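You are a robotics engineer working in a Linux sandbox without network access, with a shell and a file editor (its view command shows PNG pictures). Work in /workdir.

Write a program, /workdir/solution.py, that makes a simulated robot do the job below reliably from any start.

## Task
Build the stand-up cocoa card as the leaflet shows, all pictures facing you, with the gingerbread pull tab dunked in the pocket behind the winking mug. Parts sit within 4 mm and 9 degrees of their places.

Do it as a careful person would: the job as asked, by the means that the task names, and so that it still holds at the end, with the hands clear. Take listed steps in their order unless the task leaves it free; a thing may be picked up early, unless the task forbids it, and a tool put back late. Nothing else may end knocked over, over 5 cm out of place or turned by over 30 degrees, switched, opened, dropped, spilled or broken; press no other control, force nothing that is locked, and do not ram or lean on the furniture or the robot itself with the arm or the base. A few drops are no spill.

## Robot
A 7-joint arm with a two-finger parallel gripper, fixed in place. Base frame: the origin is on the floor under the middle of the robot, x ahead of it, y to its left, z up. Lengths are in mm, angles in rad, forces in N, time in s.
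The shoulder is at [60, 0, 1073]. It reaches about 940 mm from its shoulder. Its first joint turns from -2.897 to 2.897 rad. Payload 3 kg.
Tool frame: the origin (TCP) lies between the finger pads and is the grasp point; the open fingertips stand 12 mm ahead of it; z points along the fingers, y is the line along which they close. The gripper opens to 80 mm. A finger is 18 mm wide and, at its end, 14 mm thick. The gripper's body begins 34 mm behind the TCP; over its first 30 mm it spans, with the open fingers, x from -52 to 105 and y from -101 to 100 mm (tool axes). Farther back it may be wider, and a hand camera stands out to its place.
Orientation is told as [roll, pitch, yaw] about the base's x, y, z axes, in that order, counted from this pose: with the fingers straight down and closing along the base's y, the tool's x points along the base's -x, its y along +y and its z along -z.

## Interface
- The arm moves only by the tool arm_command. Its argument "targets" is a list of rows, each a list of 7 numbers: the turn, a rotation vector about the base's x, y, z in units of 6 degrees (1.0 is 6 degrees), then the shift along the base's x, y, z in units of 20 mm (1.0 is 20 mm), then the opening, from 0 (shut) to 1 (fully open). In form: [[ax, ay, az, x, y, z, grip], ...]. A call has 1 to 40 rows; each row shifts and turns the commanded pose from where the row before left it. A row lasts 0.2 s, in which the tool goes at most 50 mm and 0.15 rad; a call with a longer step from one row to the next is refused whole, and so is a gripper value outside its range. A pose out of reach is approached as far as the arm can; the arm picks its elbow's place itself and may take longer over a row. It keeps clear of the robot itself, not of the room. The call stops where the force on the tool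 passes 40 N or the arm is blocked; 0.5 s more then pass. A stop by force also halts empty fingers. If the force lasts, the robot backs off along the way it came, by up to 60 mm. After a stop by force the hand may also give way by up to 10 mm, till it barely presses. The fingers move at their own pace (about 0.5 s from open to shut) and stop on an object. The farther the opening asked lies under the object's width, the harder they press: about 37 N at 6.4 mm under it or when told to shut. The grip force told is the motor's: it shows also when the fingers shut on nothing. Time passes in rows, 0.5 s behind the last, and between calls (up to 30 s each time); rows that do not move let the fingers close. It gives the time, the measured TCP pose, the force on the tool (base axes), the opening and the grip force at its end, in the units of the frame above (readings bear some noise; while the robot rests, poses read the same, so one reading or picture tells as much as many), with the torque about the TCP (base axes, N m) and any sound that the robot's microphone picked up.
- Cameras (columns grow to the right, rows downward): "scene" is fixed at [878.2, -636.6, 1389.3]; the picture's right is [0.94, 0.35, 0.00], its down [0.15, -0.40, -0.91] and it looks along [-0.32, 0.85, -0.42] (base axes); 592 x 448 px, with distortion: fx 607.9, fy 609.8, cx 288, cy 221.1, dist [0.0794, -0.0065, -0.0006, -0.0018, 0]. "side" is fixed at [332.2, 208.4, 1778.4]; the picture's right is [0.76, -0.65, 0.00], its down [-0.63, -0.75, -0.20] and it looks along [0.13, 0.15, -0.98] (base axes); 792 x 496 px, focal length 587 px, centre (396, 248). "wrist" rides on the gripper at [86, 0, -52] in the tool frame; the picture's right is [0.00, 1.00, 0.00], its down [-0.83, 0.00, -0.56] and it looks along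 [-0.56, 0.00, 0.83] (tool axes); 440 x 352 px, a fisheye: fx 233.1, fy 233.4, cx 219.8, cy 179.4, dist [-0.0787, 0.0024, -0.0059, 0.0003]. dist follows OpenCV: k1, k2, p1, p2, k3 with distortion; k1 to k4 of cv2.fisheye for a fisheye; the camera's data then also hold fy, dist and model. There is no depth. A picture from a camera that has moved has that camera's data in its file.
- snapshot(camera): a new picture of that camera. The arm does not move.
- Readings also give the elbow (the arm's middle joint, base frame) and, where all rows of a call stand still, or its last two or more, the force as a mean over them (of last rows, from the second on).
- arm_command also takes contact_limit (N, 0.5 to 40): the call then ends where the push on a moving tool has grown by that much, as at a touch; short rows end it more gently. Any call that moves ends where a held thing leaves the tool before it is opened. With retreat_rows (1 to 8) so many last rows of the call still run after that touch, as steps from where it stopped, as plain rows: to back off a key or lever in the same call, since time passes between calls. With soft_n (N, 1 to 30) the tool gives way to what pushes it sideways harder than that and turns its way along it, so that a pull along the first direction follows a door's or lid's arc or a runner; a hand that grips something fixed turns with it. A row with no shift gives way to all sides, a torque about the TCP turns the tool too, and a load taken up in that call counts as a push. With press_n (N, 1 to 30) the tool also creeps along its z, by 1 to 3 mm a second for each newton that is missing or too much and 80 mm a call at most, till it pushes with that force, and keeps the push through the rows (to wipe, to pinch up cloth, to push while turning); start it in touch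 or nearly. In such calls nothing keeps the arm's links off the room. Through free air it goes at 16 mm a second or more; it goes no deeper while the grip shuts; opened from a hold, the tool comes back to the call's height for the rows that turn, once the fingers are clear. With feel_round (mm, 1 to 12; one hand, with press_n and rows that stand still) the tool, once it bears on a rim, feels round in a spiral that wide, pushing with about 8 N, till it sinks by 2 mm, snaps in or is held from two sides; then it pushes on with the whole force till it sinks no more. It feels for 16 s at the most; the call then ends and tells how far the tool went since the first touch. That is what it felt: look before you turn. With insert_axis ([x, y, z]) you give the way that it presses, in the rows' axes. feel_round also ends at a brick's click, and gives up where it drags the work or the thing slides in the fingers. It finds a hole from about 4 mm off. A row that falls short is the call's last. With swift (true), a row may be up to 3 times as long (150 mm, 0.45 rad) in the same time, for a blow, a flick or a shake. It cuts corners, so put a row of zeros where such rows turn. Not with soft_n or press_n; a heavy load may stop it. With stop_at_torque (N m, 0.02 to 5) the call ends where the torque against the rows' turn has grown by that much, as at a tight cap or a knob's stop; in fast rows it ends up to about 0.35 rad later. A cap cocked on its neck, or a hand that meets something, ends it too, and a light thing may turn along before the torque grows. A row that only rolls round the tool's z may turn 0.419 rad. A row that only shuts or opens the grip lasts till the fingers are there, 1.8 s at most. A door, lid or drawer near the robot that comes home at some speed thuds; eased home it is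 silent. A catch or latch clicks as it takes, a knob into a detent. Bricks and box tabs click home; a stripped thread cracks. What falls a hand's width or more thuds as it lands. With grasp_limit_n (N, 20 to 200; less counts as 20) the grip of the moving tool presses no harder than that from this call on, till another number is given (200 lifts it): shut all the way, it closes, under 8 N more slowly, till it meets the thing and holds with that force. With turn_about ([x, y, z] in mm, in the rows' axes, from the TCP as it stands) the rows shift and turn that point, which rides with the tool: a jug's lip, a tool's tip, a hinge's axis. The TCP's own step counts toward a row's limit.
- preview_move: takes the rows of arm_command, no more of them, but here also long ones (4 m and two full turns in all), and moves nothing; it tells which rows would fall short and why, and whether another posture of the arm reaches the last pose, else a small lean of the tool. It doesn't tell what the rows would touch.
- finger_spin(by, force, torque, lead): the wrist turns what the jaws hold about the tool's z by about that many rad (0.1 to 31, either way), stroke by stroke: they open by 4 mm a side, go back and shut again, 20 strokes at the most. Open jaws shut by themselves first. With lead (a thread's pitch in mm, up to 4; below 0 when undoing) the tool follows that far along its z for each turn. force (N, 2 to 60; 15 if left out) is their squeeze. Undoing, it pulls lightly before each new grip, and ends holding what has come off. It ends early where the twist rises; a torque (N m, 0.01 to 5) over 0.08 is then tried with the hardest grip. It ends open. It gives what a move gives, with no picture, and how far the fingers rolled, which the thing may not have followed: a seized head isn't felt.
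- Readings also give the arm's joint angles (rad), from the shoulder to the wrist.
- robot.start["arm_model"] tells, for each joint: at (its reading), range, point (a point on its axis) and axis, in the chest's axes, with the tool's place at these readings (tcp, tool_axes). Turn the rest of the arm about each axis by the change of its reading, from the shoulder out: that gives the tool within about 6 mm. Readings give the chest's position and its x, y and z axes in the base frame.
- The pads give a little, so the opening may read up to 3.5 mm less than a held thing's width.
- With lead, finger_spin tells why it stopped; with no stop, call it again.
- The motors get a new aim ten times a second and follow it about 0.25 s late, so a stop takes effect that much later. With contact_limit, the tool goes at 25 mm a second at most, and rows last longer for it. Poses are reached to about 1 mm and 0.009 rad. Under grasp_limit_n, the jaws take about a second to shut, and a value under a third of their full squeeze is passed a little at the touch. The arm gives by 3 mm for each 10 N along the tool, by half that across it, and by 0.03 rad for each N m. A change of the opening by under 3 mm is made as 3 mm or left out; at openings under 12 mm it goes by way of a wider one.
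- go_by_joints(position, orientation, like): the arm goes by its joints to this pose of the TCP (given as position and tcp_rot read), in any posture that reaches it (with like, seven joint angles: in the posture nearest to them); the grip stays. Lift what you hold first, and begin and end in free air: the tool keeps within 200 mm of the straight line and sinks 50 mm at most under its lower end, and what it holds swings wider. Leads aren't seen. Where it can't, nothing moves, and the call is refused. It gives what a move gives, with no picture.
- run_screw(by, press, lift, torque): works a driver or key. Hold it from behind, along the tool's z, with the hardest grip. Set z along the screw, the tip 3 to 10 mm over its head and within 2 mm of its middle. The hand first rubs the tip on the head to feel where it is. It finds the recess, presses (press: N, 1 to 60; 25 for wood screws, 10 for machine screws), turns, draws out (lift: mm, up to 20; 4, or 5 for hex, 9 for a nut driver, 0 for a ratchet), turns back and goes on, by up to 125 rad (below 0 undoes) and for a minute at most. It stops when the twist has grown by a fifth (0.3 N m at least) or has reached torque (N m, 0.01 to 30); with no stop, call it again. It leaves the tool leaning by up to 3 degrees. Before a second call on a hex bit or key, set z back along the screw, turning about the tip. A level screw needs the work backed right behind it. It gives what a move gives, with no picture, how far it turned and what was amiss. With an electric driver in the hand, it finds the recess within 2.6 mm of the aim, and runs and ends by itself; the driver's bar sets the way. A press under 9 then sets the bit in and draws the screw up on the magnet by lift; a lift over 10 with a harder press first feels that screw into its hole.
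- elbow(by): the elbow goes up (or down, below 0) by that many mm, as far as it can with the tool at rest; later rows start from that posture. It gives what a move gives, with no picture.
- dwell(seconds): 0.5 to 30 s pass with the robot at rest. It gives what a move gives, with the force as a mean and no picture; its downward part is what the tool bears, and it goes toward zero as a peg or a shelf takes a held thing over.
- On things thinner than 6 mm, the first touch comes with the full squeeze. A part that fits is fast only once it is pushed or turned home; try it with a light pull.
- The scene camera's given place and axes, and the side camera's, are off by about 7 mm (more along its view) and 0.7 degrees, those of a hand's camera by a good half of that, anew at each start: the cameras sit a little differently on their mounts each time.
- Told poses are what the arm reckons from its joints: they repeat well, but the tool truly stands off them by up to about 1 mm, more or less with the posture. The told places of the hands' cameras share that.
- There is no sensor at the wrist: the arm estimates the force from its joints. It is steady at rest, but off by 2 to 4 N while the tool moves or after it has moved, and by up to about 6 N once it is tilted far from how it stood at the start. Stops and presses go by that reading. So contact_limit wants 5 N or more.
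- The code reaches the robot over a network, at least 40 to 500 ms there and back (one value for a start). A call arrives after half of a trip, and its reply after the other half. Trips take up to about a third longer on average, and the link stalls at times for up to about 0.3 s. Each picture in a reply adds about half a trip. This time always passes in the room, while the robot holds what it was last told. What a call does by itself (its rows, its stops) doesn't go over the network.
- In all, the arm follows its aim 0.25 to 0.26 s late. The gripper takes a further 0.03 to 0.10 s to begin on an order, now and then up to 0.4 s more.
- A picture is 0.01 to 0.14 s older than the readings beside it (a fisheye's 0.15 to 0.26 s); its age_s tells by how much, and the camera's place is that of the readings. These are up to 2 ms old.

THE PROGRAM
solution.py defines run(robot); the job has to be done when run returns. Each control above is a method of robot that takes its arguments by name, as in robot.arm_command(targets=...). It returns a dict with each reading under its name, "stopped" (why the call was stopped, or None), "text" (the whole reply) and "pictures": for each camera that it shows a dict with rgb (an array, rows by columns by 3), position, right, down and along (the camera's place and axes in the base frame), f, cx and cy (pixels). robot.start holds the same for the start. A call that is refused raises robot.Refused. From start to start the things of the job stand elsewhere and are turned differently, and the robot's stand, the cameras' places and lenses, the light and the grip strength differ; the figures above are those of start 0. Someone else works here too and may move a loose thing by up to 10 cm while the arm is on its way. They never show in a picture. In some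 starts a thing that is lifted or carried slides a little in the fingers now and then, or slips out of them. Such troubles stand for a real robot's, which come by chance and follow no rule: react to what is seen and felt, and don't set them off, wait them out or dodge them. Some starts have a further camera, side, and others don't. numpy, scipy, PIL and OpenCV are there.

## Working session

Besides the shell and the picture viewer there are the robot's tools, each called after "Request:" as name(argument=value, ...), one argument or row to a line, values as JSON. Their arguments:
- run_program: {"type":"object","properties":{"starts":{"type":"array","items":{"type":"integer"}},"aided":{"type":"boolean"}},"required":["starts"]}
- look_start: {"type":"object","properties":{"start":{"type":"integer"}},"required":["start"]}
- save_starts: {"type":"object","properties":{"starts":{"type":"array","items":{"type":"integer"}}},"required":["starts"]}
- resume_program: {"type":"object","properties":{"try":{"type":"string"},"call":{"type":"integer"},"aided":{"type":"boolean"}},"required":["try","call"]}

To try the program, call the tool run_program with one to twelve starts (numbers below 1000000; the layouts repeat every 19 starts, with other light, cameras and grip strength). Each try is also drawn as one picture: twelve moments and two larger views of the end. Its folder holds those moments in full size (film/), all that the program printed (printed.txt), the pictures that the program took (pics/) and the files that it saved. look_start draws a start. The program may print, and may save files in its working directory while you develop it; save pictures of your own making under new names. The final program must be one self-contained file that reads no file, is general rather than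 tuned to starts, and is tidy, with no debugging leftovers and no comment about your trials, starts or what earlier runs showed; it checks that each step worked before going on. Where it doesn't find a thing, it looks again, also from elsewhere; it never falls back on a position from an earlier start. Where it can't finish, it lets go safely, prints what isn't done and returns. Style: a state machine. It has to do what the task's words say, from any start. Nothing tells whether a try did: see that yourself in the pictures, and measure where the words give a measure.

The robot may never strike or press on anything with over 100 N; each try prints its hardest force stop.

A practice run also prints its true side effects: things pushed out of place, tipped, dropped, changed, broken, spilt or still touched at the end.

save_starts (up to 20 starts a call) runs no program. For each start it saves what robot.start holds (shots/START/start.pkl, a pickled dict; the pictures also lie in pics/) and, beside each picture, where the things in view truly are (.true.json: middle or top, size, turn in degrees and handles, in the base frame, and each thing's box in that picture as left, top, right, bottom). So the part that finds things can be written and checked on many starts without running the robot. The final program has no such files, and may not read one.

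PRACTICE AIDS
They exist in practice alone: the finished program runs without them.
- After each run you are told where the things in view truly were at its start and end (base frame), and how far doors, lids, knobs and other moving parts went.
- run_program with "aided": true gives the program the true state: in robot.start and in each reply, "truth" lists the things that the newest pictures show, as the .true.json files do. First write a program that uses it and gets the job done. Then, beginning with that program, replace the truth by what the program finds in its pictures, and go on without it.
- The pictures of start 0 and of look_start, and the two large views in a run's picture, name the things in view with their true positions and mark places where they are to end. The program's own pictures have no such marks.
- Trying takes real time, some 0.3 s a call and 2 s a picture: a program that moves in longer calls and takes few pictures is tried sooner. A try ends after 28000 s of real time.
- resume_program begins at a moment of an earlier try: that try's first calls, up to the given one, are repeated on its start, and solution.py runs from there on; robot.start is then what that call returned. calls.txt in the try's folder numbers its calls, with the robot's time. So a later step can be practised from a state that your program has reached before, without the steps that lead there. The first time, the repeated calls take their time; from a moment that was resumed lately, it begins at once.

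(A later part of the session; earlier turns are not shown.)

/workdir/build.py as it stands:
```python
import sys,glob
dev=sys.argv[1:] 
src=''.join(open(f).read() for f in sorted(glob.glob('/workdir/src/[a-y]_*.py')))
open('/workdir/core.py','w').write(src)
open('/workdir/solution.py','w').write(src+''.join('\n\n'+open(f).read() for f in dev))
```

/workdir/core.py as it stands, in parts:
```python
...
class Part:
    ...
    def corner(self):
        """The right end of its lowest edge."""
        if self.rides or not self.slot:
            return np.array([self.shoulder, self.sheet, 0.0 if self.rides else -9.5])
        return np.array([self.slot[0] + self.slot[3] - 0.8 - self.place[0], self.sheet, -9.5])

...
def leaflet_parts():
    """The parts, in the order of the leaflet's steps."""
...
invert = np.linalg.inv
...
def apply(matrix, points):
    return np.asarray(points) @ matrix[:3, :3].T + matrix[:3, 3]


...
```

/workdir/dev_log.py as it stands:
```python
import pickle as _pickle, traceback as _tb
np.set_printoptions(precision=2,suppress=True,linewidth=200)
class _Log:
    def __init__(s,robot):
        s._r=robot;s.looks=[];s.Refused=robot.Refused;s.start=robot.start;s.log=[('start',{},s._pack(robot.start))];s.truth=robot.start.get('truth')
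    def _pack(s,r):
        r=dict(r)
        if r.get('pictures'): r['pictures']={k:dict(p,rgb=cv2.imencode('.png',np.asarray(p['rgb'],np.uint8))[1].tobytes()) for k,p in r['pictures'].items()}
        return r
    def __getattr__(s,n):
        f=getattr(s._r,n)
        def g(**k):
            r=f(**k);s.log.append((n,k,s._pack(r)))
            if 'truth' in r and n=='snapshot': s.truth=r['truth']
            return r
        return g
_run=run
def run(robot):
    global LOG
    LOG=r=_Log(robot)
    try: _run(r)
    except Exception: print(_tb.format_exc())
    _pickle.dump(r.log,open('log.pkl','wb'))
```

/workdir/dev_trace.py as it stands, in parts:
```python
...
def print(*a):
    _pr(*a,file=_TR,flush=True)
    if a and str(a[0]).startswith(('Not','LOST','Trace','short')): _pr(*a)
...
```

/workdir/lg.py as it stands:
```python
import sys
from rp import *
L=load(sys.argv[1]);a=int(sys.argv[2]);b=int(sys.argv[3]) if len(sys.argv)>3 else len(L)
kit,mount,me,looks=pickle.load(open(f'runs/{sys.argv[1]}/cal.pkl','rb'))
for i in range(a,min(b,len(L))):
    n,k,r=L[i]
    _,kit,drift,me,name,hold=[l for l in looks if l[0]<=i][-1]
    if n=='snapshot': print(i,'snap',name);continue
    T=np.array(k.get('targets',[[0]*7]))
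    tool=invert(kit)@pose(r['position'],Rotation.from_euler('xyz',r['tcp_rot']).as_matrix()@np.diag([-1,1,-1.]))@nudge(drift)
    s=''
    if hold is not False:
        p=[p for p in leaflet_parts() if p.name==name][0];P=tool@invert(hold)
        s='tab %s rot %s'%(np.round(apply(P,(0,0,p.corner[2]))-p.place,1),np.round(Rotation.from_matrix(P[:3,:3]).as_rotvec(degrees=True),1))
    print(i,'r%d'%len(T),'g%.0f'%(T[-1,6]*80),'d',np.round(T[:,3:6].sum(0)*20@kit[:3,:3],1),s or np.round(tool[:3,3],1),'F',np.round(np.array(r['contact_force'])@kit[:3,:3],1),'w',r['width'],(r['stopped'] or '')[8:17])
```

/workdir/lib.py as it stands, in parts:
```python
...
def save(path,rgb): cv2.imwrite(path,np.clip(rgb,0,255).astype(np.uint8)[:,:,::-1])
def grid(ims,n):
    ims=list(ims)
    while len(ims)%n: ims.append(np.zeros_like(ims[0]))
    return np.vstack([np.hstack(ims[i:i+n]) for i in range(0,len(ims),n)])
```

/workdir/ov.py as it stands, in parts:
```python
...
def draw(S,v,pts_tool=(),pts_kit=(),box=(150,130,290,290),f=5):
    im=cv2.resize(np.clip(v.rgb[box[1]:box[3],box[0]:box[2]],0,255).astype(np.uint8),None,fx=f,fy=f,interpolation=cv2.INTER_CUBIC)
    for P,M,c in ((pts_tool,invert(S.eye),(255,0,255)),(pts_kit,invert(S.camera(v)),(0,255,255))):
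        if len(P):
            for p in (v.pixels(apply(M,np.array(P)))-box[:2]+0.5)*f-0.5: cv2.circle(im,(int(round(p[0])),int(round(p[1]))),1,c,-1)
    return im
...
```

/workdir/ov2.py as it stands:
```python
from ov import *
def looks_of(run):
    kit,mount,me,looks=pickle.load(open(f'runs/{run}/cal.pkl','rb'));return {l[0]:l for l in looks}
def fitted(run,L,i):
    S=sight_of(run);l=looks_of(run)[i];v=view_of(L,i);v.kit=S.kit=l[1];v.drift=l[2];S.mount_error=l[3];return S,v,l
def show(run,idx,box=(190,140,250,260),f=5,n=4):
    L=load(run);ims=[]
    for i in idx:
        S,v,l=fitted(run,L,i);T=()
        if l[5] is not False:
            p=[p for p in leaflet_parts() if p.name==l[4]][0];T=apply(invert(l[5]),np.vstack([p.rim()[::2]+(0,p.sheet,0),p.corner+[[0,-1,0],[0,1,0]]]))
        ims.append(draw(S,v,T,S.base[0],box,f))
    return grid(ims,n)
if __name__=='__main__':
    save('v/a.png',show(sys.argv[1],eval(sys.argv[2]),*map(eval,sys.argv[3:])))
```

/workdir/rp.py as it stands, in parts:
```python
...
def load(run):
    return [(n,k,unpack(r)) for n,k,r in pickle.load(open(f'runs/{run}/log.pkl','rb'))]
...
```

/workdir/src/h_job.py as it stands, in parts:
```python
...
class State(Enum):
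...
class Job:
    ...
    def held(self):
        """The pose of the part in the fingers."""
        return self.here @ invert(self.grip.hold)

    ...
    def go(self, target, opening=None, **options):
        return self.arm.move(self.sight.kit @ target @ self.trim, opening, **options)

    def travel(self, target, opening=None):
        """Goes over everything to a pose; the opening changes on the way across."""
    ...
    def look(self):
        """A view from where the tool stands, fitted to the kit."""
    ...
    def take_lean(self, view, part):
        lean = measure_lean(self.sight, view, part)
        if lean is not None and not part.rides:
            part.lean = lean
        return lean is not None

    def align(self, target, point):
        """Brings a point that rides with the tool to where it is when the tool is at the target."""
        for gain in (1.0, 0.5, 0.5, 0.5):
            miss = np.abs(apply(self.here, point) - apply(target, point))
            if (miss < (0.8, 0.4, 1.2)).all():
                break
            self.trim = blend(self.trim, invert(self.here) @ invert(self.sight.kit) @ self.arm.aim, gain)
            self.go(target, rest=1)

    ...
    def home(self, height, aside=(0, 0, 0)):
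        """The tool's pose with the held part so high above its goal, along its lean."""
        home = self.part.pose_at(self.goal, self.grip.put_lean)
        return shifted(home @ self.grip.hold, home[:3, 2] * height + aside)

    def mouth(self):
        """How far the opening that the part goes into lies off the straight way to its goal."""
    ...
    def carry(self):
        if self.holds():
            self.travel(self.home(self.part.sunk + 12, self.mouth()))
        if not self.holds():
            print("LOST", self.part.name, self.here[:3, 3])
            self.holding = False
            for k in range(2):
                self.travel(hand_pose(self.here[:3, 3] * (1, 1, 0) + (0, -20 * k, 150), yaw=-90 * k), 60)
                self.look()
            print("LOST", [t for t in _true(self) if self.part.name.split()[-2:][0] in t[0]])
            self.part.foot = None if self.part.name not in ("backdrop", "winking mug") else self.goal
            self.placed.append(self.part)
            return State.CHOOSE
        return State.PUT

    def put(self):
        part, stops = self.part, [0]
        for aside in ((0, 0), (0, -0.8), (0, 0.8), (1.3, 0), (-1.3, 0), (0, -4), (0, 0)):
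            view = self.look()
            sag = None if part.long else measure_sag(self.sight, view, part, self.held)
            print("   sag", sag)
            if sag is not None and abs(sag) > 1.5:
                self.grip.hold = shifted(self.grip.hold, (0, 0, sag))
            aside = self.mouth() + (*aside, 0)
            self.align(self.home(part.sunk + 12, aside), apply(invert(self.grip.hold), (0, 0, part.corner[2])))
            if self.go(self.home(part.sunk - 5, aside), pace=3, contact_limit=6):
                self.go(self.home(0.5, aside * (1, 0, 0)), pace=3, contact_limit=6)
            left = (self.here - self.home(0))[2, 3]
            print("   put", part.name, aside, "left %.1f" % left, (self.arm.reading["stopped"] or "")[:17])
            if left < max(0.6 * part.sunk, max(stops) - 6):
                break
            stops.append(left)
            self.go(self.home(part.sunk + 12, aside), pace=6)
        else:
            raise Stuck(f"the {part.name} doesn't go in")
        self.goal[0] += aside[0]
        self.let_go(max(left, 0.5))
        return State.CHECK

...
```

```bash
cd /workdir && grep -n -A30 "TOOK backdrop" runs/011_start13/trace.txt | grep -E "#" | cut -c1-120; python3 lg.py 011_start13 424 446
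```

```text
133-  #404 t564 [0.83 0.79] [  1.2  43.3 153.9] HELD true-est [ 2.6 -0.2 -1. ] yaw 0 tilt 0
136-  #415 t577 [0.79 0.84] [  0.9  43.2 160.1] stand true-est [ 2.   0.1 -0.3] yaw 0 tilt 0
137-  #418 t582 [0.81 0.95] [ -1.   23.8 158.5] stand true-est [ 0.5 -1.2 -0.3] yaw 0 tilt 0
139-  #421 t588 0.8100102145045965 [251.    6.   65.2] stand true-est [ 0.9  0.6 -0.3] yaw 0 tilt 0
141-  #430 t602 [0.8  0.81] [-51.6  42.2 164.3] HELD true-est [ 1.5  0.4 -0.4] yaw 0 tilt 0
144-  #435 t608 [0.8  0.81] [-52.1  41.6 161.3] HELD true-est [ 1.4  0.2 -0.4] yaw 0 tilt 0
147-  #441 t614 [0.79 0.87] [-51.6  41.6 163. ] HELD true-est [ 1.7 -0.3 -0.1] yaw 0 tilt 0
150-  #446 t620 [0.81 0.84] [-51.9  42.8 163.1] HELD true-est [ 1.6 -0.6 -0.2] yaw 0 tilt 0
153-  #451 t625 [0.8  0.85] [-51.2  41.7 162.3] HELD true-est [2.  0.2 0.6] yaw 0 tilt 0
156-  #459 t634 [0.78 0.88] [-53.1  42.2 164. ] HELD true-est [ 1.2 -0.3 -0.1] yaw 0 tilt 1
159-  #465 t640 [0.79 0.79] [-52.4  37.3 160.9] HELD true-est [ 2.1 -0.4 -0. ] yaw 0 tilt 0
424 r5 g17 d [  0.   0. -25.] [250.2   5.   39.1] F [-0.7  1.4  3.2] w 16.7 
425 r4 g0 d [0. 0. 0.] [249.8   5.2  39.3] F [-0.1  1.6  2.5] w 6.5 
426 r5 g0 d [ 0.  0. 26.] [250.1   4.5  65.3] F [-1.1  1.7 -1.2] w 6.5 
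427 r5 g0 d [  0.   -0.  109.3] [250.    4.7 174.1] F [-1.1  1.5  0. ] w 6.5 
428 r10 g0 d [-301.4   37.1    0. ] [-51.5  41.7 174.3] F [0.6 1.8 0.3] w 6.5 
429 r2 g0 d [  0.   0. -10.] [-51.8  41.7 164.3] F [-0.6  0.6  1.8] w 6.5 
430 snap banner
431 r2 g0 d [-0.4 -0.1 -1.5] tab [-0.3 -0.1 30. ] rot [-0.  -0.   0.1] F [-0.1  0.7  1.5] w 6.5 
432 r6 g0 d [  0.   0. -17.] tab [-0.3 -0.1 13.5] rot [ 0.1 -0.1  0.1] F [-0.4  0.1  2.3] w 6.5 
433 r5 g0 d [ -0.    0.5 -12.5] tab [-0.3  0.2 12.9] rot [-0.  -0.   0.1] F [-1.9  0.4 -0.2] w 6.5 in row 3:
434 r3 g0 d [ 0.1 -0.3 15.9] tab [-0.2 -0.8 28.5] rot [-0.  -0.   0.1] F [-0.4  1.1 -1.8] w 6.5 
435 snap banner
436 r2 g0 d [ 0.1 -0.4  1.5] tab [-0.  -0.8 29.9] rot [ 0. -0.  0.] F [ 0.1  1.1 -2.1] w 6.5 
437 r2 g0 d [ 0.  -0.2  0. ] tab [-0.  -1.5 30.1] rot [ 0. -0.  0.] F [-0.2  1.3 -1.3] w 6.5 
438 r6 g0 d [  0.   0. -17.] tab [ 0.2 -1.5 13.7] rot [ 0. -0.  0.] F [-0.9  0.8  1.1] w 6.5 
439 r5 g0 d [  0.    1.3 -12.5] tab [ 0.4 -1.  13.2] rot [ 0. -0.  0.] F [-1.2  1.1  1.6] w 6.5 in row 3:
440 r3 g0 d [-0.4  0.3 17.1] tab [ 0.2 -1.1 30.2] rot [ 0. -0.  0.] F [-0.6  0.7 -1.2] w 6.5 
441 snap banner
442 r2 g0 d [-0.5  1.3 -0.2] tab [-0.5  0.1 29.8] rot [-0.  -0.  -0.5] F [ 0.4  0.7 -0.1] w 6.5 
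443 r6 g0 d [  0.   0. -17.] tab [-0.2  0.5 13.2] rot [-0.  -0.  -0.5] F [-0.7  1.1  2.4] w 6.5 
444 r5 g0 d [ -0.   -0.3 -12.5] tab [-0.4  1.  12.8] rot [-0.   0.1 -0.5] F [0.1 0.8 1.2] w 6.5 in row 3:
445 r3 g0 d [ 0.1 -0.3 17.3] tab [-0.1  0.1 30.2] rot [ 0.1 -0.   0. ] F [-0.3  0.4 -0.4] w 6.5 
```

```bash
cd /workdir && python3 - <<'E'
from ov2 import *
run='011_start13';L=load(run);ims=[]
bd=leaflet_parts()[12];bn=leaflet_parts()[13]
for i in (421,430,446,465):
    S,v,l=fitted(run,L,i);T=();Kp=[(u,43+d,133.5) for u in range(-30,40,3) for d in(-1,1)]
    if l[5] is not False: T=apply(invert(l[5]),[(55,y,z) for y in(-3.5,3.5) for z in range(0,21,4)])
    else: Kp=[(249.8+55,5+y,22+z) for y in(-3.5,3.5) for z in range(0,21,4)]
    ims.append(draw(S,v,T,Kp,(180,20,260,200),4))
save('v/a.png',grid(ims,4))
E
```

```text
(no output)
```

View /workdir/v/a.png

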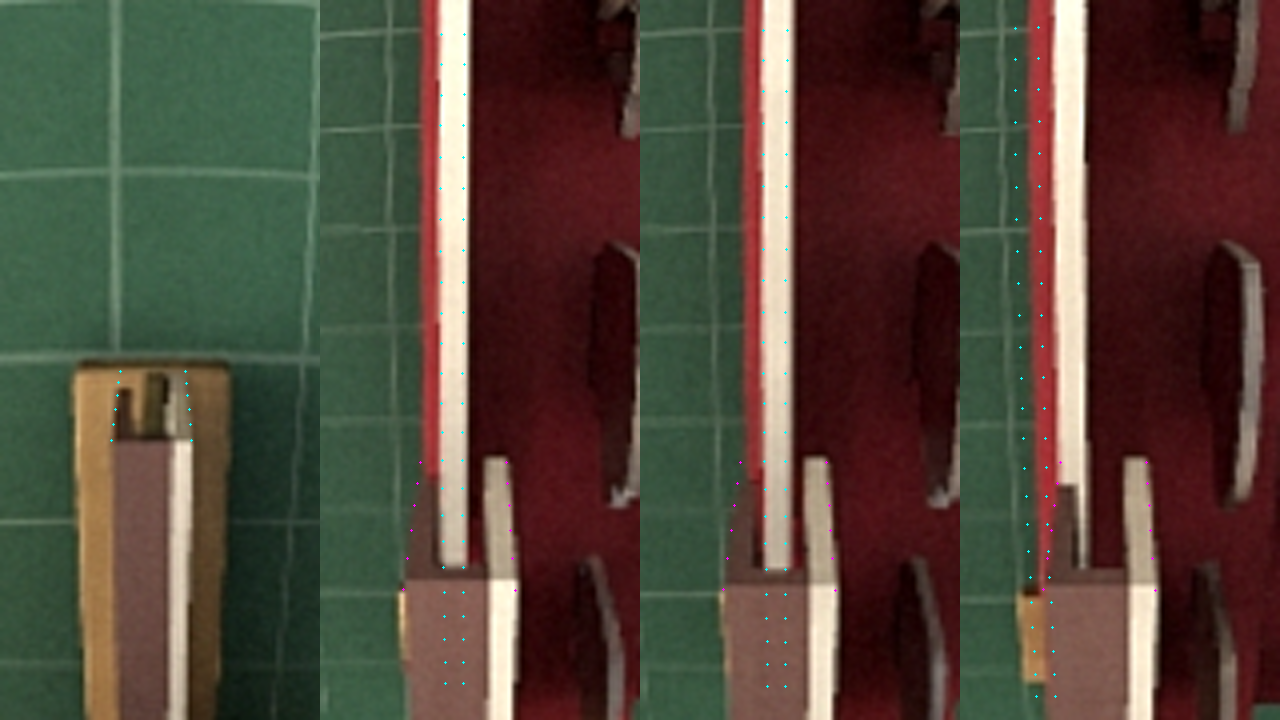

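```bash
cd /workdir && python3 - <<'E'
s=open('src/h_job.py').read()
s=s.replace("""            self.align(self.home(part.sunk + 12, aside), apply(invert(self.grip.hold), (0, 0, part.corner[2])))
            if self.go(self.home(part.sunk - 5, aside), pace=3, contact_limit=6):
""","""            self.align(self.home(part.sunk + 4, aside), apply(invert(self.grip.hold), (0, 0, part.corner[2])))
            if self.go(self.home(part.sunk - 7, aside), pace=2, contact_limit=14):
""").replace("""            self.go(self.home(part.sunk + 12, aside), pace=6)
""","""            self.go(self.home(part.sunk + 8, aside), pace=6, rest=1)
""").replace("self.travel(self.home(self.part.sunk + 12, self.mouth()))","self.travel(self.home(self.part.sunk + 8, self.mouth()))")
s=s.replace("""        for gain in (1.0, 0.5, 0.5, 0.5):
""","""        for gain in (1.0, 0.6, 0.5, 0.5):
""")
open('src/h_job.py','w').write(s)
E
cat > dev_ins.py <<'E'
def _exp():
    def choose(self):
        self.part=self.named['backdrop' if not self.placed else 'banner'];self.goal=np.array(self.part.place,float);return State.TAKE
    Job.choose=choose
    put0=Job.put
    def put(self):
        part=self.part;R=self.sight.kit[:3,:3]
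        if part.name!='banner': return put0(self)
        for off,lim in [(0,14),(1,14),(2,14),(-1,14),(0,22)]:
            self.go(self.home(part.sunk+8),pace=6,rest=1)
            view=self.look();self.take_lean(view,self.named['backdrop'])
            aside=self.mouth()
            self.align(self.home(part.sunk+3,aside+(0,-1,0)),apply(invert(self.grip.hold),(0,0,0)))
            self.go(self.home(16,aside+(0,-1,0)),pace=2,contact_limit=7)
            self.go(self.home(16,aside+(0,off,0)),pace=2,rest=1)
            self.look()
            self.go(self.home(9,aside+(0,off,0)),pace=2,contact_limit=lim)
            r=self.arm.reading
            print('EXP',off,lim,'lean %.1f'%self.named['backdrop'].lean,np.round(self.held[:3,3]-self.goal,1),np.array(r['contact_force'])@R,(r['stopped'] or '')[:20],r['width'])
            self.look()
            self.go(self.home(0.5,aside+(0,off,0)),pace=2,contact_limit=lim)
            r=self.arm.reading
            print('EXP  then',np.round(self.held[:3,3]-self.goal,1),np.array(r['contact_force'])@R,(r['stopped'] or '')[:20],r['width'])
            self.look()
            self.go(self.home(part.sunk+8,aside),pace=4,rest=1)
        return State.DONE
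    Job.put=put
_exp()
E
python3 build.py dev_trace.py dev_ins.py dev_log.py
```

```text
(no output)
```

Request:
run_program(
  starts=[13],
  aided=true,
)

```text
start 13: the program ran to its end; ended at 174 s after 130 calls; force stops 0; side effects: none; picture: runs/013_start13/film.png
truly, at the start (base frame, mm): gingerbread man cutout middle [693.0, -42.0, 764.0], turned -45.0 degrees; tree biscuit cutout middle [666.0, 77.0, 767.0], turned -45.0 degrees; gingerbread girl cutout middle [619.0, 32.0, 766.0], turned -45.0 degrees; candy cane cutout middle [772.0, -30.0, 773.0], turned -45.0 degrees; snowflake cup cutout middle [346.0, 304.0, 770.0], turned -45.0 degrees; marshmallow cup cutout middle [254.0, 396.0, 770.0], turned -45.0 degrees; candy cane cutout middle [654.0, -3.0, 773.0], turned -45.0 degrees; cream topped mug cutout middle [411.0, 352.0, 777.0], turned -45.0 degrees; dotted mug cutout middle [305.0, 459.0, 773.0], turned -45.0 degrees; winking mug cutout middle [362.0, 407.0, 773.0], turned -45.0 degrees; speech bubble cutout middle [739.0, 4.0, 784.0], turned -45.0 degrees; gingerbread pull tab middle [700.0, 40.0, 784.0], turned -45.0 degrees; snowflake backdrop middle [433.0, 475.0, 795.0], turned -45.0 degrees; folded greeting banner middle [774.0, 95.0, 773.0], turned -45.0 degrees; stepped card base middle [594.0, 269.0, 762.0], turned -45.0 degrees; green project board middle [566.0, 240.0, 755.0], turned -45.0 degrees
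truly, at the end (base frame, mm): gingerbread man cutout middle [693.0, -42.0, 764.0], turned -45.0 degrees; tree biscuit cutout middle [666.0, 77.0, 767.0], turned -45.0 degrees; gingerbread girl cutout middle [619.0, 32.0, 766.0], turned -45.0 degrees; candy cane cutout middle [772.0, -30.0, 773.0], turned -45.0 degrees; snowflake cup cutout middle [346.0, 304.0, 770.0], turned -45.0 degrees; marshmallow cup cutout middle [254.0, 396.0, 770.0], turned -45.0 degrees; candy cane cutout middle [654.0, -3.0, 773.0], turned -45.0 degrees; cream topped mug cutout middle [411.0, 352.0, 777.0], turned -45.0 degrees; dotted mug cutout middle [305.0, 459.0, 773.0], turned -45.0 degrees; winking mug cutout middle [362.0, 407.0, 773.0], turned -45.0 degrees; speech bubble cutout middle [739.0, 4.0, 784.0], turned -45.0 degrees; gingerbread pull tab middle [699.0, 39.0, 784.0], turned -45.0 degrees; snowflake backdrop middle [621.0, 296.0, 824.0], turned -45.0 degrees; folded greeting banner middle [580.0, 324.0, 786.0], turned -45.0 degrees; green project board middle [566.0, 240.0, 755.0], turned -45.0 degrees; stepped card base middle [594.0, 268.0, 762.0], turned -45.0 degrees
Not seen: backdrop
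```

```bash
cd /workdir && tail -n +13 runs/013_start13/trace.txt | grep -v END | cut -c1-130
```

```text
  #34 t55 0.8577981651376146 [-261.    34.6  126.8] stand true-est [ 2.6  0.1 -0.4] yaw 0 tilt 4
Not seen: backdrop
TOOK backdrop [-0.5  0.  89.4] tilt 0 0.0 0.0 lean 3.5 w 2.0 19.9
  #46 t70 [0.79 0.76] [ -0.3  43.2 149.5] HELD true-est [ 1.3 -0.2 -0.5] yaw 0 tilt 0
   sag None
   put backdrop [0. 0. 0.] left 0.7 
  #55 t81 [0.75 0.8 ] [ -1.1  42.6 160.3] stand true-est [ 1.3 -0.4 -0.4] yaw 0 tilt 0
  #58 t86 [0.77 0.85] [ -1.7  24.5 157.6] stand true-est [-0.1 -1.3 -0.4] yaw 0 tilt 0
   check backdrop True lean 0.3 du -0.7 dz 0.3 score 0.92
  #61 t99 0.8355501813784765 [196.1   7.2  64.8] stand true-est [ 1.1 -0.  -0.4] yaw 0 tilt 0
TOOK banner [-54.3   0.   13. ] tilt 6 0.0 0.0 lean 0.0 w 7.1 19.8
  #71 t113 [0.78 0.83] [-105.2   43.6  155.6] HELD true-est [ 0.7  0.1 -0. ] yaw 0 tilt 0
  #75 t117 [0.78 0.79] [-106.8   36.8  146.8] HELD true-est [ 1.1 -0.3 -1.1] yaw 0 tilt 0
EXP 0 14 lean 2.5 [-1.2 -3.  17.5] [-1.7   0.14 21.1 ]  7.1
  #77 t119 [0.8  0.84] [-107.5   39.3  146.3] HELD true-est [ 1.1 -0.7 -0.5] yaw 0 tilt 1
EXP  then [-2.  -1.2 17.8] [-0.71  0.85  5.1 ] stopped in row 6: th 7.1
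  #79 t121 [0.8  0.82] [-108.7   41.4  146.4] HELD true-est [ 1.1 -0.2 -0.5] yaw 0 tilt 1
  #82 t124 [0.79 0.84] [-106.5   40.6  152.4] HELD true-est [ 1.2 -0.4 -0.6] yaw 0 tilt 1
  #87 t129 [0.79 0.8 ] [-106.9   36.3  146.9] HELD true-est [ 0.9  0.1 -0.6] yaw 0 tilt 0
EXP 1 14 lean 4.0 [-0.6 -3.6 19. ] [-0.42  0.85  3.4 ] stopped in row 4: th 7.1
  #89 t131 [0.8  0.76] [-107.1   39.   147.3] HELD true-est [ 1.   0.2 -1.1] yaw 0 tilt 0
EXP  then [-0.8 -2.3 18.8] [-1.13  0.57  3.9 ] stopped in row 6: th 7.1
  #91 t133 [0.79 0.8 ] [-107.2   40.6  146.8] HELD true-est [ 1.8 -0.3 -0.5] yaw 0 tilt 1
  #94 t136 [0.78 0.85] [-106.6   41.7  155.6] HELD true-est [ 1.2 -0.1 -0.9] yaw 0 tilt 1
  #98 t140 [0.78 0.82] [-105.8   34.3  145. ] HELD true-est [ 1.5 -0.5 -0.3] yaw 0 tilt 0
EXP 2 14 lean 5.9 [-0.1 -7.7  8.8] [-0.35  0.35  3.3 ]  7.1
  #100 t142 [0.79 0.81] [-106.4   34.6  137.2] HELD true-est [ 1.4 -0.4 -0.5] yaw 0 tilt 0
EXP  then [ 0.6 -7.6  0.6] [-0.78  1.34  3.5 ]  7.1
  #102 t143 [0.8  0.78] [-105.8   34.7  129.1] HELD true-est [ 0.7 -0.4 -0.6] yaw 0 tilt 0
  #105 t147 [0.76 0.82] [-106.8   42.7  154.3] HELD true-est [ 1.2  0.2 -0.6] yaw 0 tilt 0
  #110 t152 [0.78 0.87] [-105.    31.3  145.7] HELD true-est [ 1.3  0.3 -0.2] yaw 0 tilt 0
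EXP -1 14 lean 5.9 [  0.6 -11.5  13.4] [-0.14  0.14  8.4 ]  7.1
  #112 t154 [0.78 0.82] [-105.6   31.2  141.7] HELD true-est [ 0.6  0.1 -0.3] yaw 0 tilt 1
EXP  then [ 0.4 -8.7 12.7] [-0.64  0.21  1.2 ] stopped in row 5: th 7.1
  #114 t156 [0.79 0.8 ] [-105.5   33.3  140.1] HELD true-est [ 0.9 -0.1  2.3] yaw 0 tilt 1
  #117 t159 [0.76 0.86] [-107.3   43.9  155.4] HELD true-est [ 2.2 -0.4  1.8] yaw 0 tilt 1
  #122 t164 [0.78 0.76] [-106.4   32.7  144.9] HELD true-est [ 1.2 -0.3  1.9] yaw 0 tilt 0
EXP 0 22 lean 5.9 [ 0.3 -9.5 11.4] [-0.78  0.78  6.6 ]  7.1
  #124 t166 [0.79 0.8 ] [-105.7   33.2  140. ] HELD true-est [ 1.5 -0.1  1.6] yaw 0 tilt 0
EXP  then [ 0.5 -7.1 11.7] [-0.14 -0.28 22.8 ]  7.1
  #126 t168 [0.79 0.83] [-106.1   35.4  140. ] HELD true-est [ 0.9 -0.3  1.4] yaw 0 tilt 1
```

```bash
cd /workdir && ls && wc -l src/*.py && cat src/a_head.py src/b_kit.py src/c_geom.py
```

```text
ba.py
build.py
cal4.pkl
core.py
dev_ins.py
dev_log.py
dev_survey.py
dev_trace.py
exp5.py
lg.py
lib.py
ov.py
ov2.py
pics
rp.py
runs
shots
solution.py
src
start0
sv.pkl
t1.py
t10.py
t11.py
t12.py
t13.py
t14.py
t15.py
t16.py
t17.py
t18.py
t2.py
t3.py
t4.py
t5.py
t6.py
t7.py
t8.py
t9.py
tb.py
v
   16 src/a_head.py
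  167 src/b_kit.py
   92 src/c_geom.py
  297 src/d_view.py
  132 src/e_parts.py
   50 src/f_arm.py
  119 src/g_plan.py
  330 src/h_job.py
 1203 total
"""Builds the stand-up cocoa card as its leaflet shows.

Places are told in the kit's frame, in mm: the origin lies on the green board under the middle
of the stepped base, u runs to the right as one faces the card, v runs away, z up. Poses are
4 x 4 matrices. Where the kit stands, and where each part stands in it, is found in pictures.
"""
import itertools
from dataclasses import dataclass
from enum import Enum, auto

import cv2
import numpy as np
from scipy.ndimage import gaussian_filter1d
from scipy.optimize import linear_sum_assignment
from scipy.spatial.transform import Rotation

# --------------------------------------------------------------------------------------------
# The kit's make. Blocks are (u from, u to, v from, v to, z from, z to).
# --------------------------------------------------------------------------------------------

BOARD = (-389.2, 389.2, -194.5, 114.5, -11, 0)
TIERS = [(-114.5, 114.5, -51.2, -24.5, 0, 14), (-114.5, 114.5, -24.5, 2.4, 0, 28),
         (-114.5, 114.5, 2.4, 51.2, 0, 42)]
BRACKETS = [(u - 14, u + 14, v - 14, v + 14, 0, 7) for u in (-113, 113) for v in (-49, 49)]
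CARD_RACKS = [(-375, -155, -161.2, -138.8, 0, 13), (-375, -155, -81.2, -58.8, 0, 13),
              (155, 375, -96.2, -73.8, 0, 13), (155, 375, -161.2, -138.8, 0, 13)]
BACKDROP_RACK = (-375, -145, 23.8, 46.2, 0, 13)
BANNER_STAND = (200, 300, -5, 15, 0, 5.4)
BANNER_BLADE = (200, 300, 4, 6, 0, 40)
FIXTURES = np.array(TIERS + BRACKETS + CARD_RACKS + [BACKDROP_RACK, BANNER_STAND, BANNER_BLADE])

# The base's slots: the middle (u, v, z) and half of the length.
SLOTS = [(-72, -38, 14, 6.1), (-4, -38, 14, 6.2), (68, -38, 14, 7.2),
         (-99.5, -11, 28, 6.2), (-48, -11, 28, 9), (20, -11, 28, 9), (99.5, -11, 28, 6.2),
         (-80, 16, 42, 12), (-12, 16, 42, 12), (56, 16, 42, 12), (97, 16, 42, 6.2),
         (-70, 43, 42, 15), (70, 43, 42, 15)]

# The shares of red and of green in each printed colour.
COLOURS = {"red": (0.68, 0.16), "pink": (0.54, 0.24), "brown": (0.51, 0.31), "green": (0.38, 0.47),
           "blue": (0.15, 0.39), "pale": (0.38, 0.34), "dull": (0.44, 0.30)}


@dataclass(eq=False)
class Part:
    """A flat part. Its own frame has its origin at the middle of the shoulder it stands on."""
    name: str
    place: tuple                # where the leaflet puts the shoulder
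    outline: list               # (u, z) corners
    spots: list                 # (colour, u, z) of the print, to tell the part by
    shoulder: float             # half of the width just above the shoulder
    sunk: float = 9.5           # how deep it goes into, or over, what holds it
    pivot: float = -4.7         # the height about which it rocks there
    faces: tuple = (-1, 1)      # v of its front and back where it is gripped
    pocket: list = None         # the outline of a pocket on its back
    foot: np.ndarray = None     # where the shoulder is now
    lean: float = 0.0           # degrees, top towards the viewer
    portrait: object = None     # the view that it was found in
    face: tuple = None          # its print as that view shows it, and where it does

    def pose_at(self, foot, lean):
        pivot = np.array([0, 0, self.pivot])
        return pose(foot + pivot, turn("x", lean)) @ pose(-pivot)

    @property
    def pose(self):
        return self.pose_at(self.foot, self.lean)

    @property
    def bounds(self):
        return np.min(self.outline, axis=0), np.max(self.outline, axis=0)

    @property
    def height(self):
        return self.bounds[1][1]

    @property
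    def thickness(self):
        return self.faces[1] - self.faces[0]

    @property
    def sheet(self):
        """The v of its printed sheet."""
        return self.faces[0] + 1

    @property
    def corner(self):
        """The right end of its lowest edge."""
        if self.rides or not self.slot:
            return np.array([self.shoulder, self.sheet, 0.0 if self.rides else -9.5])
        return np.array([self.slot[0] + self.slot[3] - 0.8 - self.place[0], self.sheet, -9.5])

    @property
    def slot(self):
        """The slot that it goes into; of two, the right one."""
        slots = [slot for slot in SLOTS if slot[1:3] == self.place[1:]
                 and abs(slot[0] - self.place[0]) < self.shoulder]
        return slots[-1] if slots else None

    @property
    def long(self):
        return self.shoulder > 20

    @property
    def rides(self):
        """Whether it sits over what holds it rather than in it."""
        return self.pivot > 0

    def covers(self, spots, outline=None):
        """Which of these (u, z) lie on the part, or within an outline on it."""
        low, high = self.bounds
        mask = np.zeros(np.ceil((high - low) * 2 + 3).astype(int)[::-1], np.uint8)
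        cv2.fillPoly(mask, [np.round(((outline or self.outline) - low) * 2 + 1).astype(np.int32)], 1)
        cell = np.clip(np.round((spots - low) * 2 + 1), 0, np.array(mask.shape[::-1]) - 1)
        return mask[cell[..., 1].astype(int), cell[..., 0].astype(int)] > 0

    def rim(self):
        """Points along the outline, in the part's frame."""
        corners = np.insert(np.array(self.outline, float), 1, 0, axis=1)
        return np.vstack([np.linspace(a, b, int(np.linalg.norm(b - a) / 2) + 1, endpoint=False)
                          for a, b in zip(corners, np.roll(corners, -1, axis=0))])

    def points(self):
        """Points all over the part, in its own frame."""
        low, high = self.bounds
        inner = mesh(np.arange(low[0], high[0], 8), [0], np.arange(0, high[1], 8)).reshape(-1, 3)
        points = np.vstack([self.rim(), inner[self.covers(inner[:, ::2])]])
        return np.vstack([points + (0, v, 0) for v in {self.sheet, self.faces[1] - 1}])

    def block(self, where):
        """A block round the part at a pose."""
        points = apply(where, self.points())
        return grown(np.column_stack([points.min(axis=0), points.max(axis=0)]), 1)[0]


def leaflet_parts():
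    """The parts, in the order of the leaflet's steps."""
    def mirrored(right):
        return right + [(-u, z) for u, z in reversed(right)]

    figure = [(9, 0), (6, 12), (10, 15), (10, 19), (6, 21), (6.5, 26)]
    cane = [(9, 0), (9, 4), (4, 5), (4, 40), (1, 46), (-5, 48), (-11, 46), (-14, 39), (-10, 33),
            (-4, 33), (-4, 5), (-9, 4), (-9, 0)]
    cane_spots = [("pale", -6, 2), ("pale", 6, 2), ("dull", 0, 20), ("pink", -7, 42)]
    mug = [(-19, 35), (-26, 31), (-26, 21), (-18, 13), (-17, 4), (-14, 0), (14, 0), (19, 5)]
    return [
        Part("gingerbread man", (-72, -38, 14), mirrored(figure + [(3, 30)]),
             [("brown", -3, 9), ("brown", 3, 9), ("brown", -1, 25), ("brown", 2, 25)], 9),
        Part("tree biscuit", (-4, -38, 14),
             [(9, 0), (9, 4), (15, 10), (6, 26), (-2, 35), (-7, 26), (-12, 5), (-9, 0)],
             [("green", 0, 9), ("green", -1, 15), ("green", -1, 20), ("brown", 9, 10)], 9),
        Part("gingerbread girl", (68, -38, 14), mirrored(figure + [(5, 32)]),
             [("brown", -3, 9), ("brown", 3, 9), ("pink", -1, 28.5), ("pink", 4, 28)], 9.8),
        Part("snowflake cup", (-48, -11, 28),
             [(10, 0), (10, 4), (20, 14), (15, 34), (8, 39), (-6, 41), (-17, 40), (-21, 35),
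              (-19, 12), (-10, 0)],
             [("red", -15, 20), ("red", 5, 18), ("red", 2, 9), ("brown", -10, 31)], 12),
        Part("marshmallow cup", (20, -11, 28),
             [(11, 0), (11, 4), (21, 14), (17, 34), (9, 39), (-6, 41), (-19, 40), (-23, 35),
              (-20, 12), (-11, 0)],
             [("green", -14, 17), ("green", 6, 17), ("green", -3, 7), ("red", -4, 17)], 12),
        Part("left candy cane", (-99.5, -11, 28), cane, cane_spots, 9),
        Part("right candy cane", (99.5, -11, 28), cane, cane_spots, 9),
        Part("cream topped mug", (-80, 16, 42),
             mug + [(19, 43), (4, 47), (-2, 56), (-8, 47), (-20, 41)],
             [("green", -8, 8), ("green", 8, 12), ("red", 6, 23), ("pale", -1, 42)], 15),
        Part("dotted mug", (-12, 16, 42), mug + [(19, 42), (10, 46), (-8, 47), (-18, 43)],
             [("blue", -6, 17), ("blue", 5, 17), ("blue", 0, 7), ("brown", 0, 36)], 15),
        Part("winking mug", (56, 16, 42), mug + [(20, 43), (10, 47), (-8, 48), (-19, 44)],
             [("red", -10, 10), ("red", 10, 10), ("red", 12, 28), ("brown", 0, 39)], 15,
             faces=(-1, 7.2), pocket=mirrored([(14, 6), (14, 38)])),
        Part("pull tab", (56, 19.5, 57.5), mirrored([(8.5, 0), (8.5, 70)]),
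             [("red", 0, 7), ("red", 0, 20), ("brown", 0, 41), ("brown", 0, 49)], 8.5, sunk=32),
        Part("speech bubble", (97, 16, 42),
             mirrored([(9, 0), (9, 4), (3, 5), (3, 46), (12, 47), (15, 52), (15, 66), (10, 70)]),
             [("pale", 0, 14), ("pale", 0, 30), ("pale", -10, 62), ("pale", 10, 62)], 9),
        Part("backdrop", (0, 43, 42), mirrored([(114.3, 0), (114.3, 91.5)]),
             [("red", u, 12) for u in (-100, -50, 0, 50, 100)], 114.3),
        Part("banner", (-52, 42.5, 115.5), mirrored([(55, 0), (55, 20)]),
             [("dull", u, 3) for u in (-48, -24, 0, 24, 48)], 55,
             sunk=18, pivot=12, faces=(-3.5, 3.5)),
    ]


# --------------------------------------------------------------------------------------------
# Geometry
# --------------------------------------------------------------------------------------------

invert = np.linalg.inv


def pose(position=(0, 0, 0), rotation=np.eye(3)):
    matrix = np.eye(4)
    matrix[:3, :3], matrix[:3, 3] = rotation, position
    return matrix


def turn(axis, degrees):
    return Rotation.from_euler(axis, degrees, degrees=True).as_matrix()


def nudge(change):
    """The pose of a small shift (mm) and turn (mrad)."""
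    return pose(change[:3], Rotation.from_rotvec(np.asarray(change[3:]) / 1000).as_matrix())


def apply(matrix, points):
    return np.asarray(points) @ matrix[:3, :3].T + matrix[:3, 3]


def shifted(matrix, by):
    return pose(by) @ matrix


def blend(start, end, share):
    swing = Rotation.from_matrix(end[:3, :3] @ start[:3, :3].T).as_rotvec()
    return pose(start[:3, 3] + share * (end - start)[:3, 3],
                Rotation.from_rotvec(share * swing).as_matrix() @ start[:3, :3])


def mesh(*axes):
    return np.stack(np.meshgrid(*axes, indexing="ij"), axis=-1).astype(float)


def hand_pose(position, tilt=0.0, lean=0.0, yaw=0.0):
    """Fingers down and closing along v, the camera on the right (at yaw -90, in front).

    Tilt swings the hand to the left of its fingertips, lean swings it towards the viewer.
    """
    return pose(position, turn("zyx", [yaw, -tilt, lean]) @ np.diag([1.0, -1.0, -1.0]))


def hand_blocks(opening):
    """Blocks round the fingers, the body and the camera's housing, in the tool's frame."""
    half = opening / 2
    fingers = []
    for x, inner, outer, back, front in ((9, 0, 14, -7, 12), (10, 0, 20, -14, -7),
                                         (11, 8, 26, -34, -14)):
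        fingers += [(-x, x, half + inner, half + outer, back, front),
                    (-x, x, -half - outer, -half - inner, back, front)]
    body = [(-32, 32, -101, 101, -100, -34), (-52, 0, -40, 40, -130, -34)]
    return np.array(fingers + body + [(30, 108, -25, 25, -100, -34)], float)


def grown(blocks, by):
    return np.reshape(blocks, (-1, 6)) + np.tile([-by, by], 3)


def hidden(points, eye, blocks):
    """Which points have one of the blocks between them and the eye."""
    way = eye - points
    way[np.abs(way) < 1e-9] = 1e-9
    near = (blocks[None, :, 0::2] - points[:, None]) / way[:, None]
    far = (blocks[None, :, 1::2] - points[:, None]) / way[:, None]
    enters, leaves = np.minimum(near, far).max(axis=2), np.maximum(near, far).min(axis=2)
    return ((enters < leaves) & (leaves > 0.002) & (enters < 1)).any(axis=1)


def gap(points, blocks):
    """The least distance from the points to the blocks; below zero where one lies inside."""
    if not len(points):
        return np.inf
    beyond = np.maximum(blocks[None, :, 0::2] - points[:, None],
                        points[:, None] - blocks[None, :, 1::2])
    return (np.linalg.norm(np.maximum(beyond, 0), axis=2)
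            + np.minimum(beyond.max(axis=2), 0)).min()


def summit(values, index):
    """The index of a peak, refined by the parabola through its neighbours (along the last axis)."""
    index = np.clip(index, 1, values.shape[-1] - 2)
    before, at, after = (np.take_along_axis(values, np.asarray(index + k)[..., None], -1)[..., 0]
                         for k in (-1, 0, 1))
    return index + np.clip((before - after) / (2 * np.minimum(before - 2 * at + after, -1e-9)), -1, 1)
```

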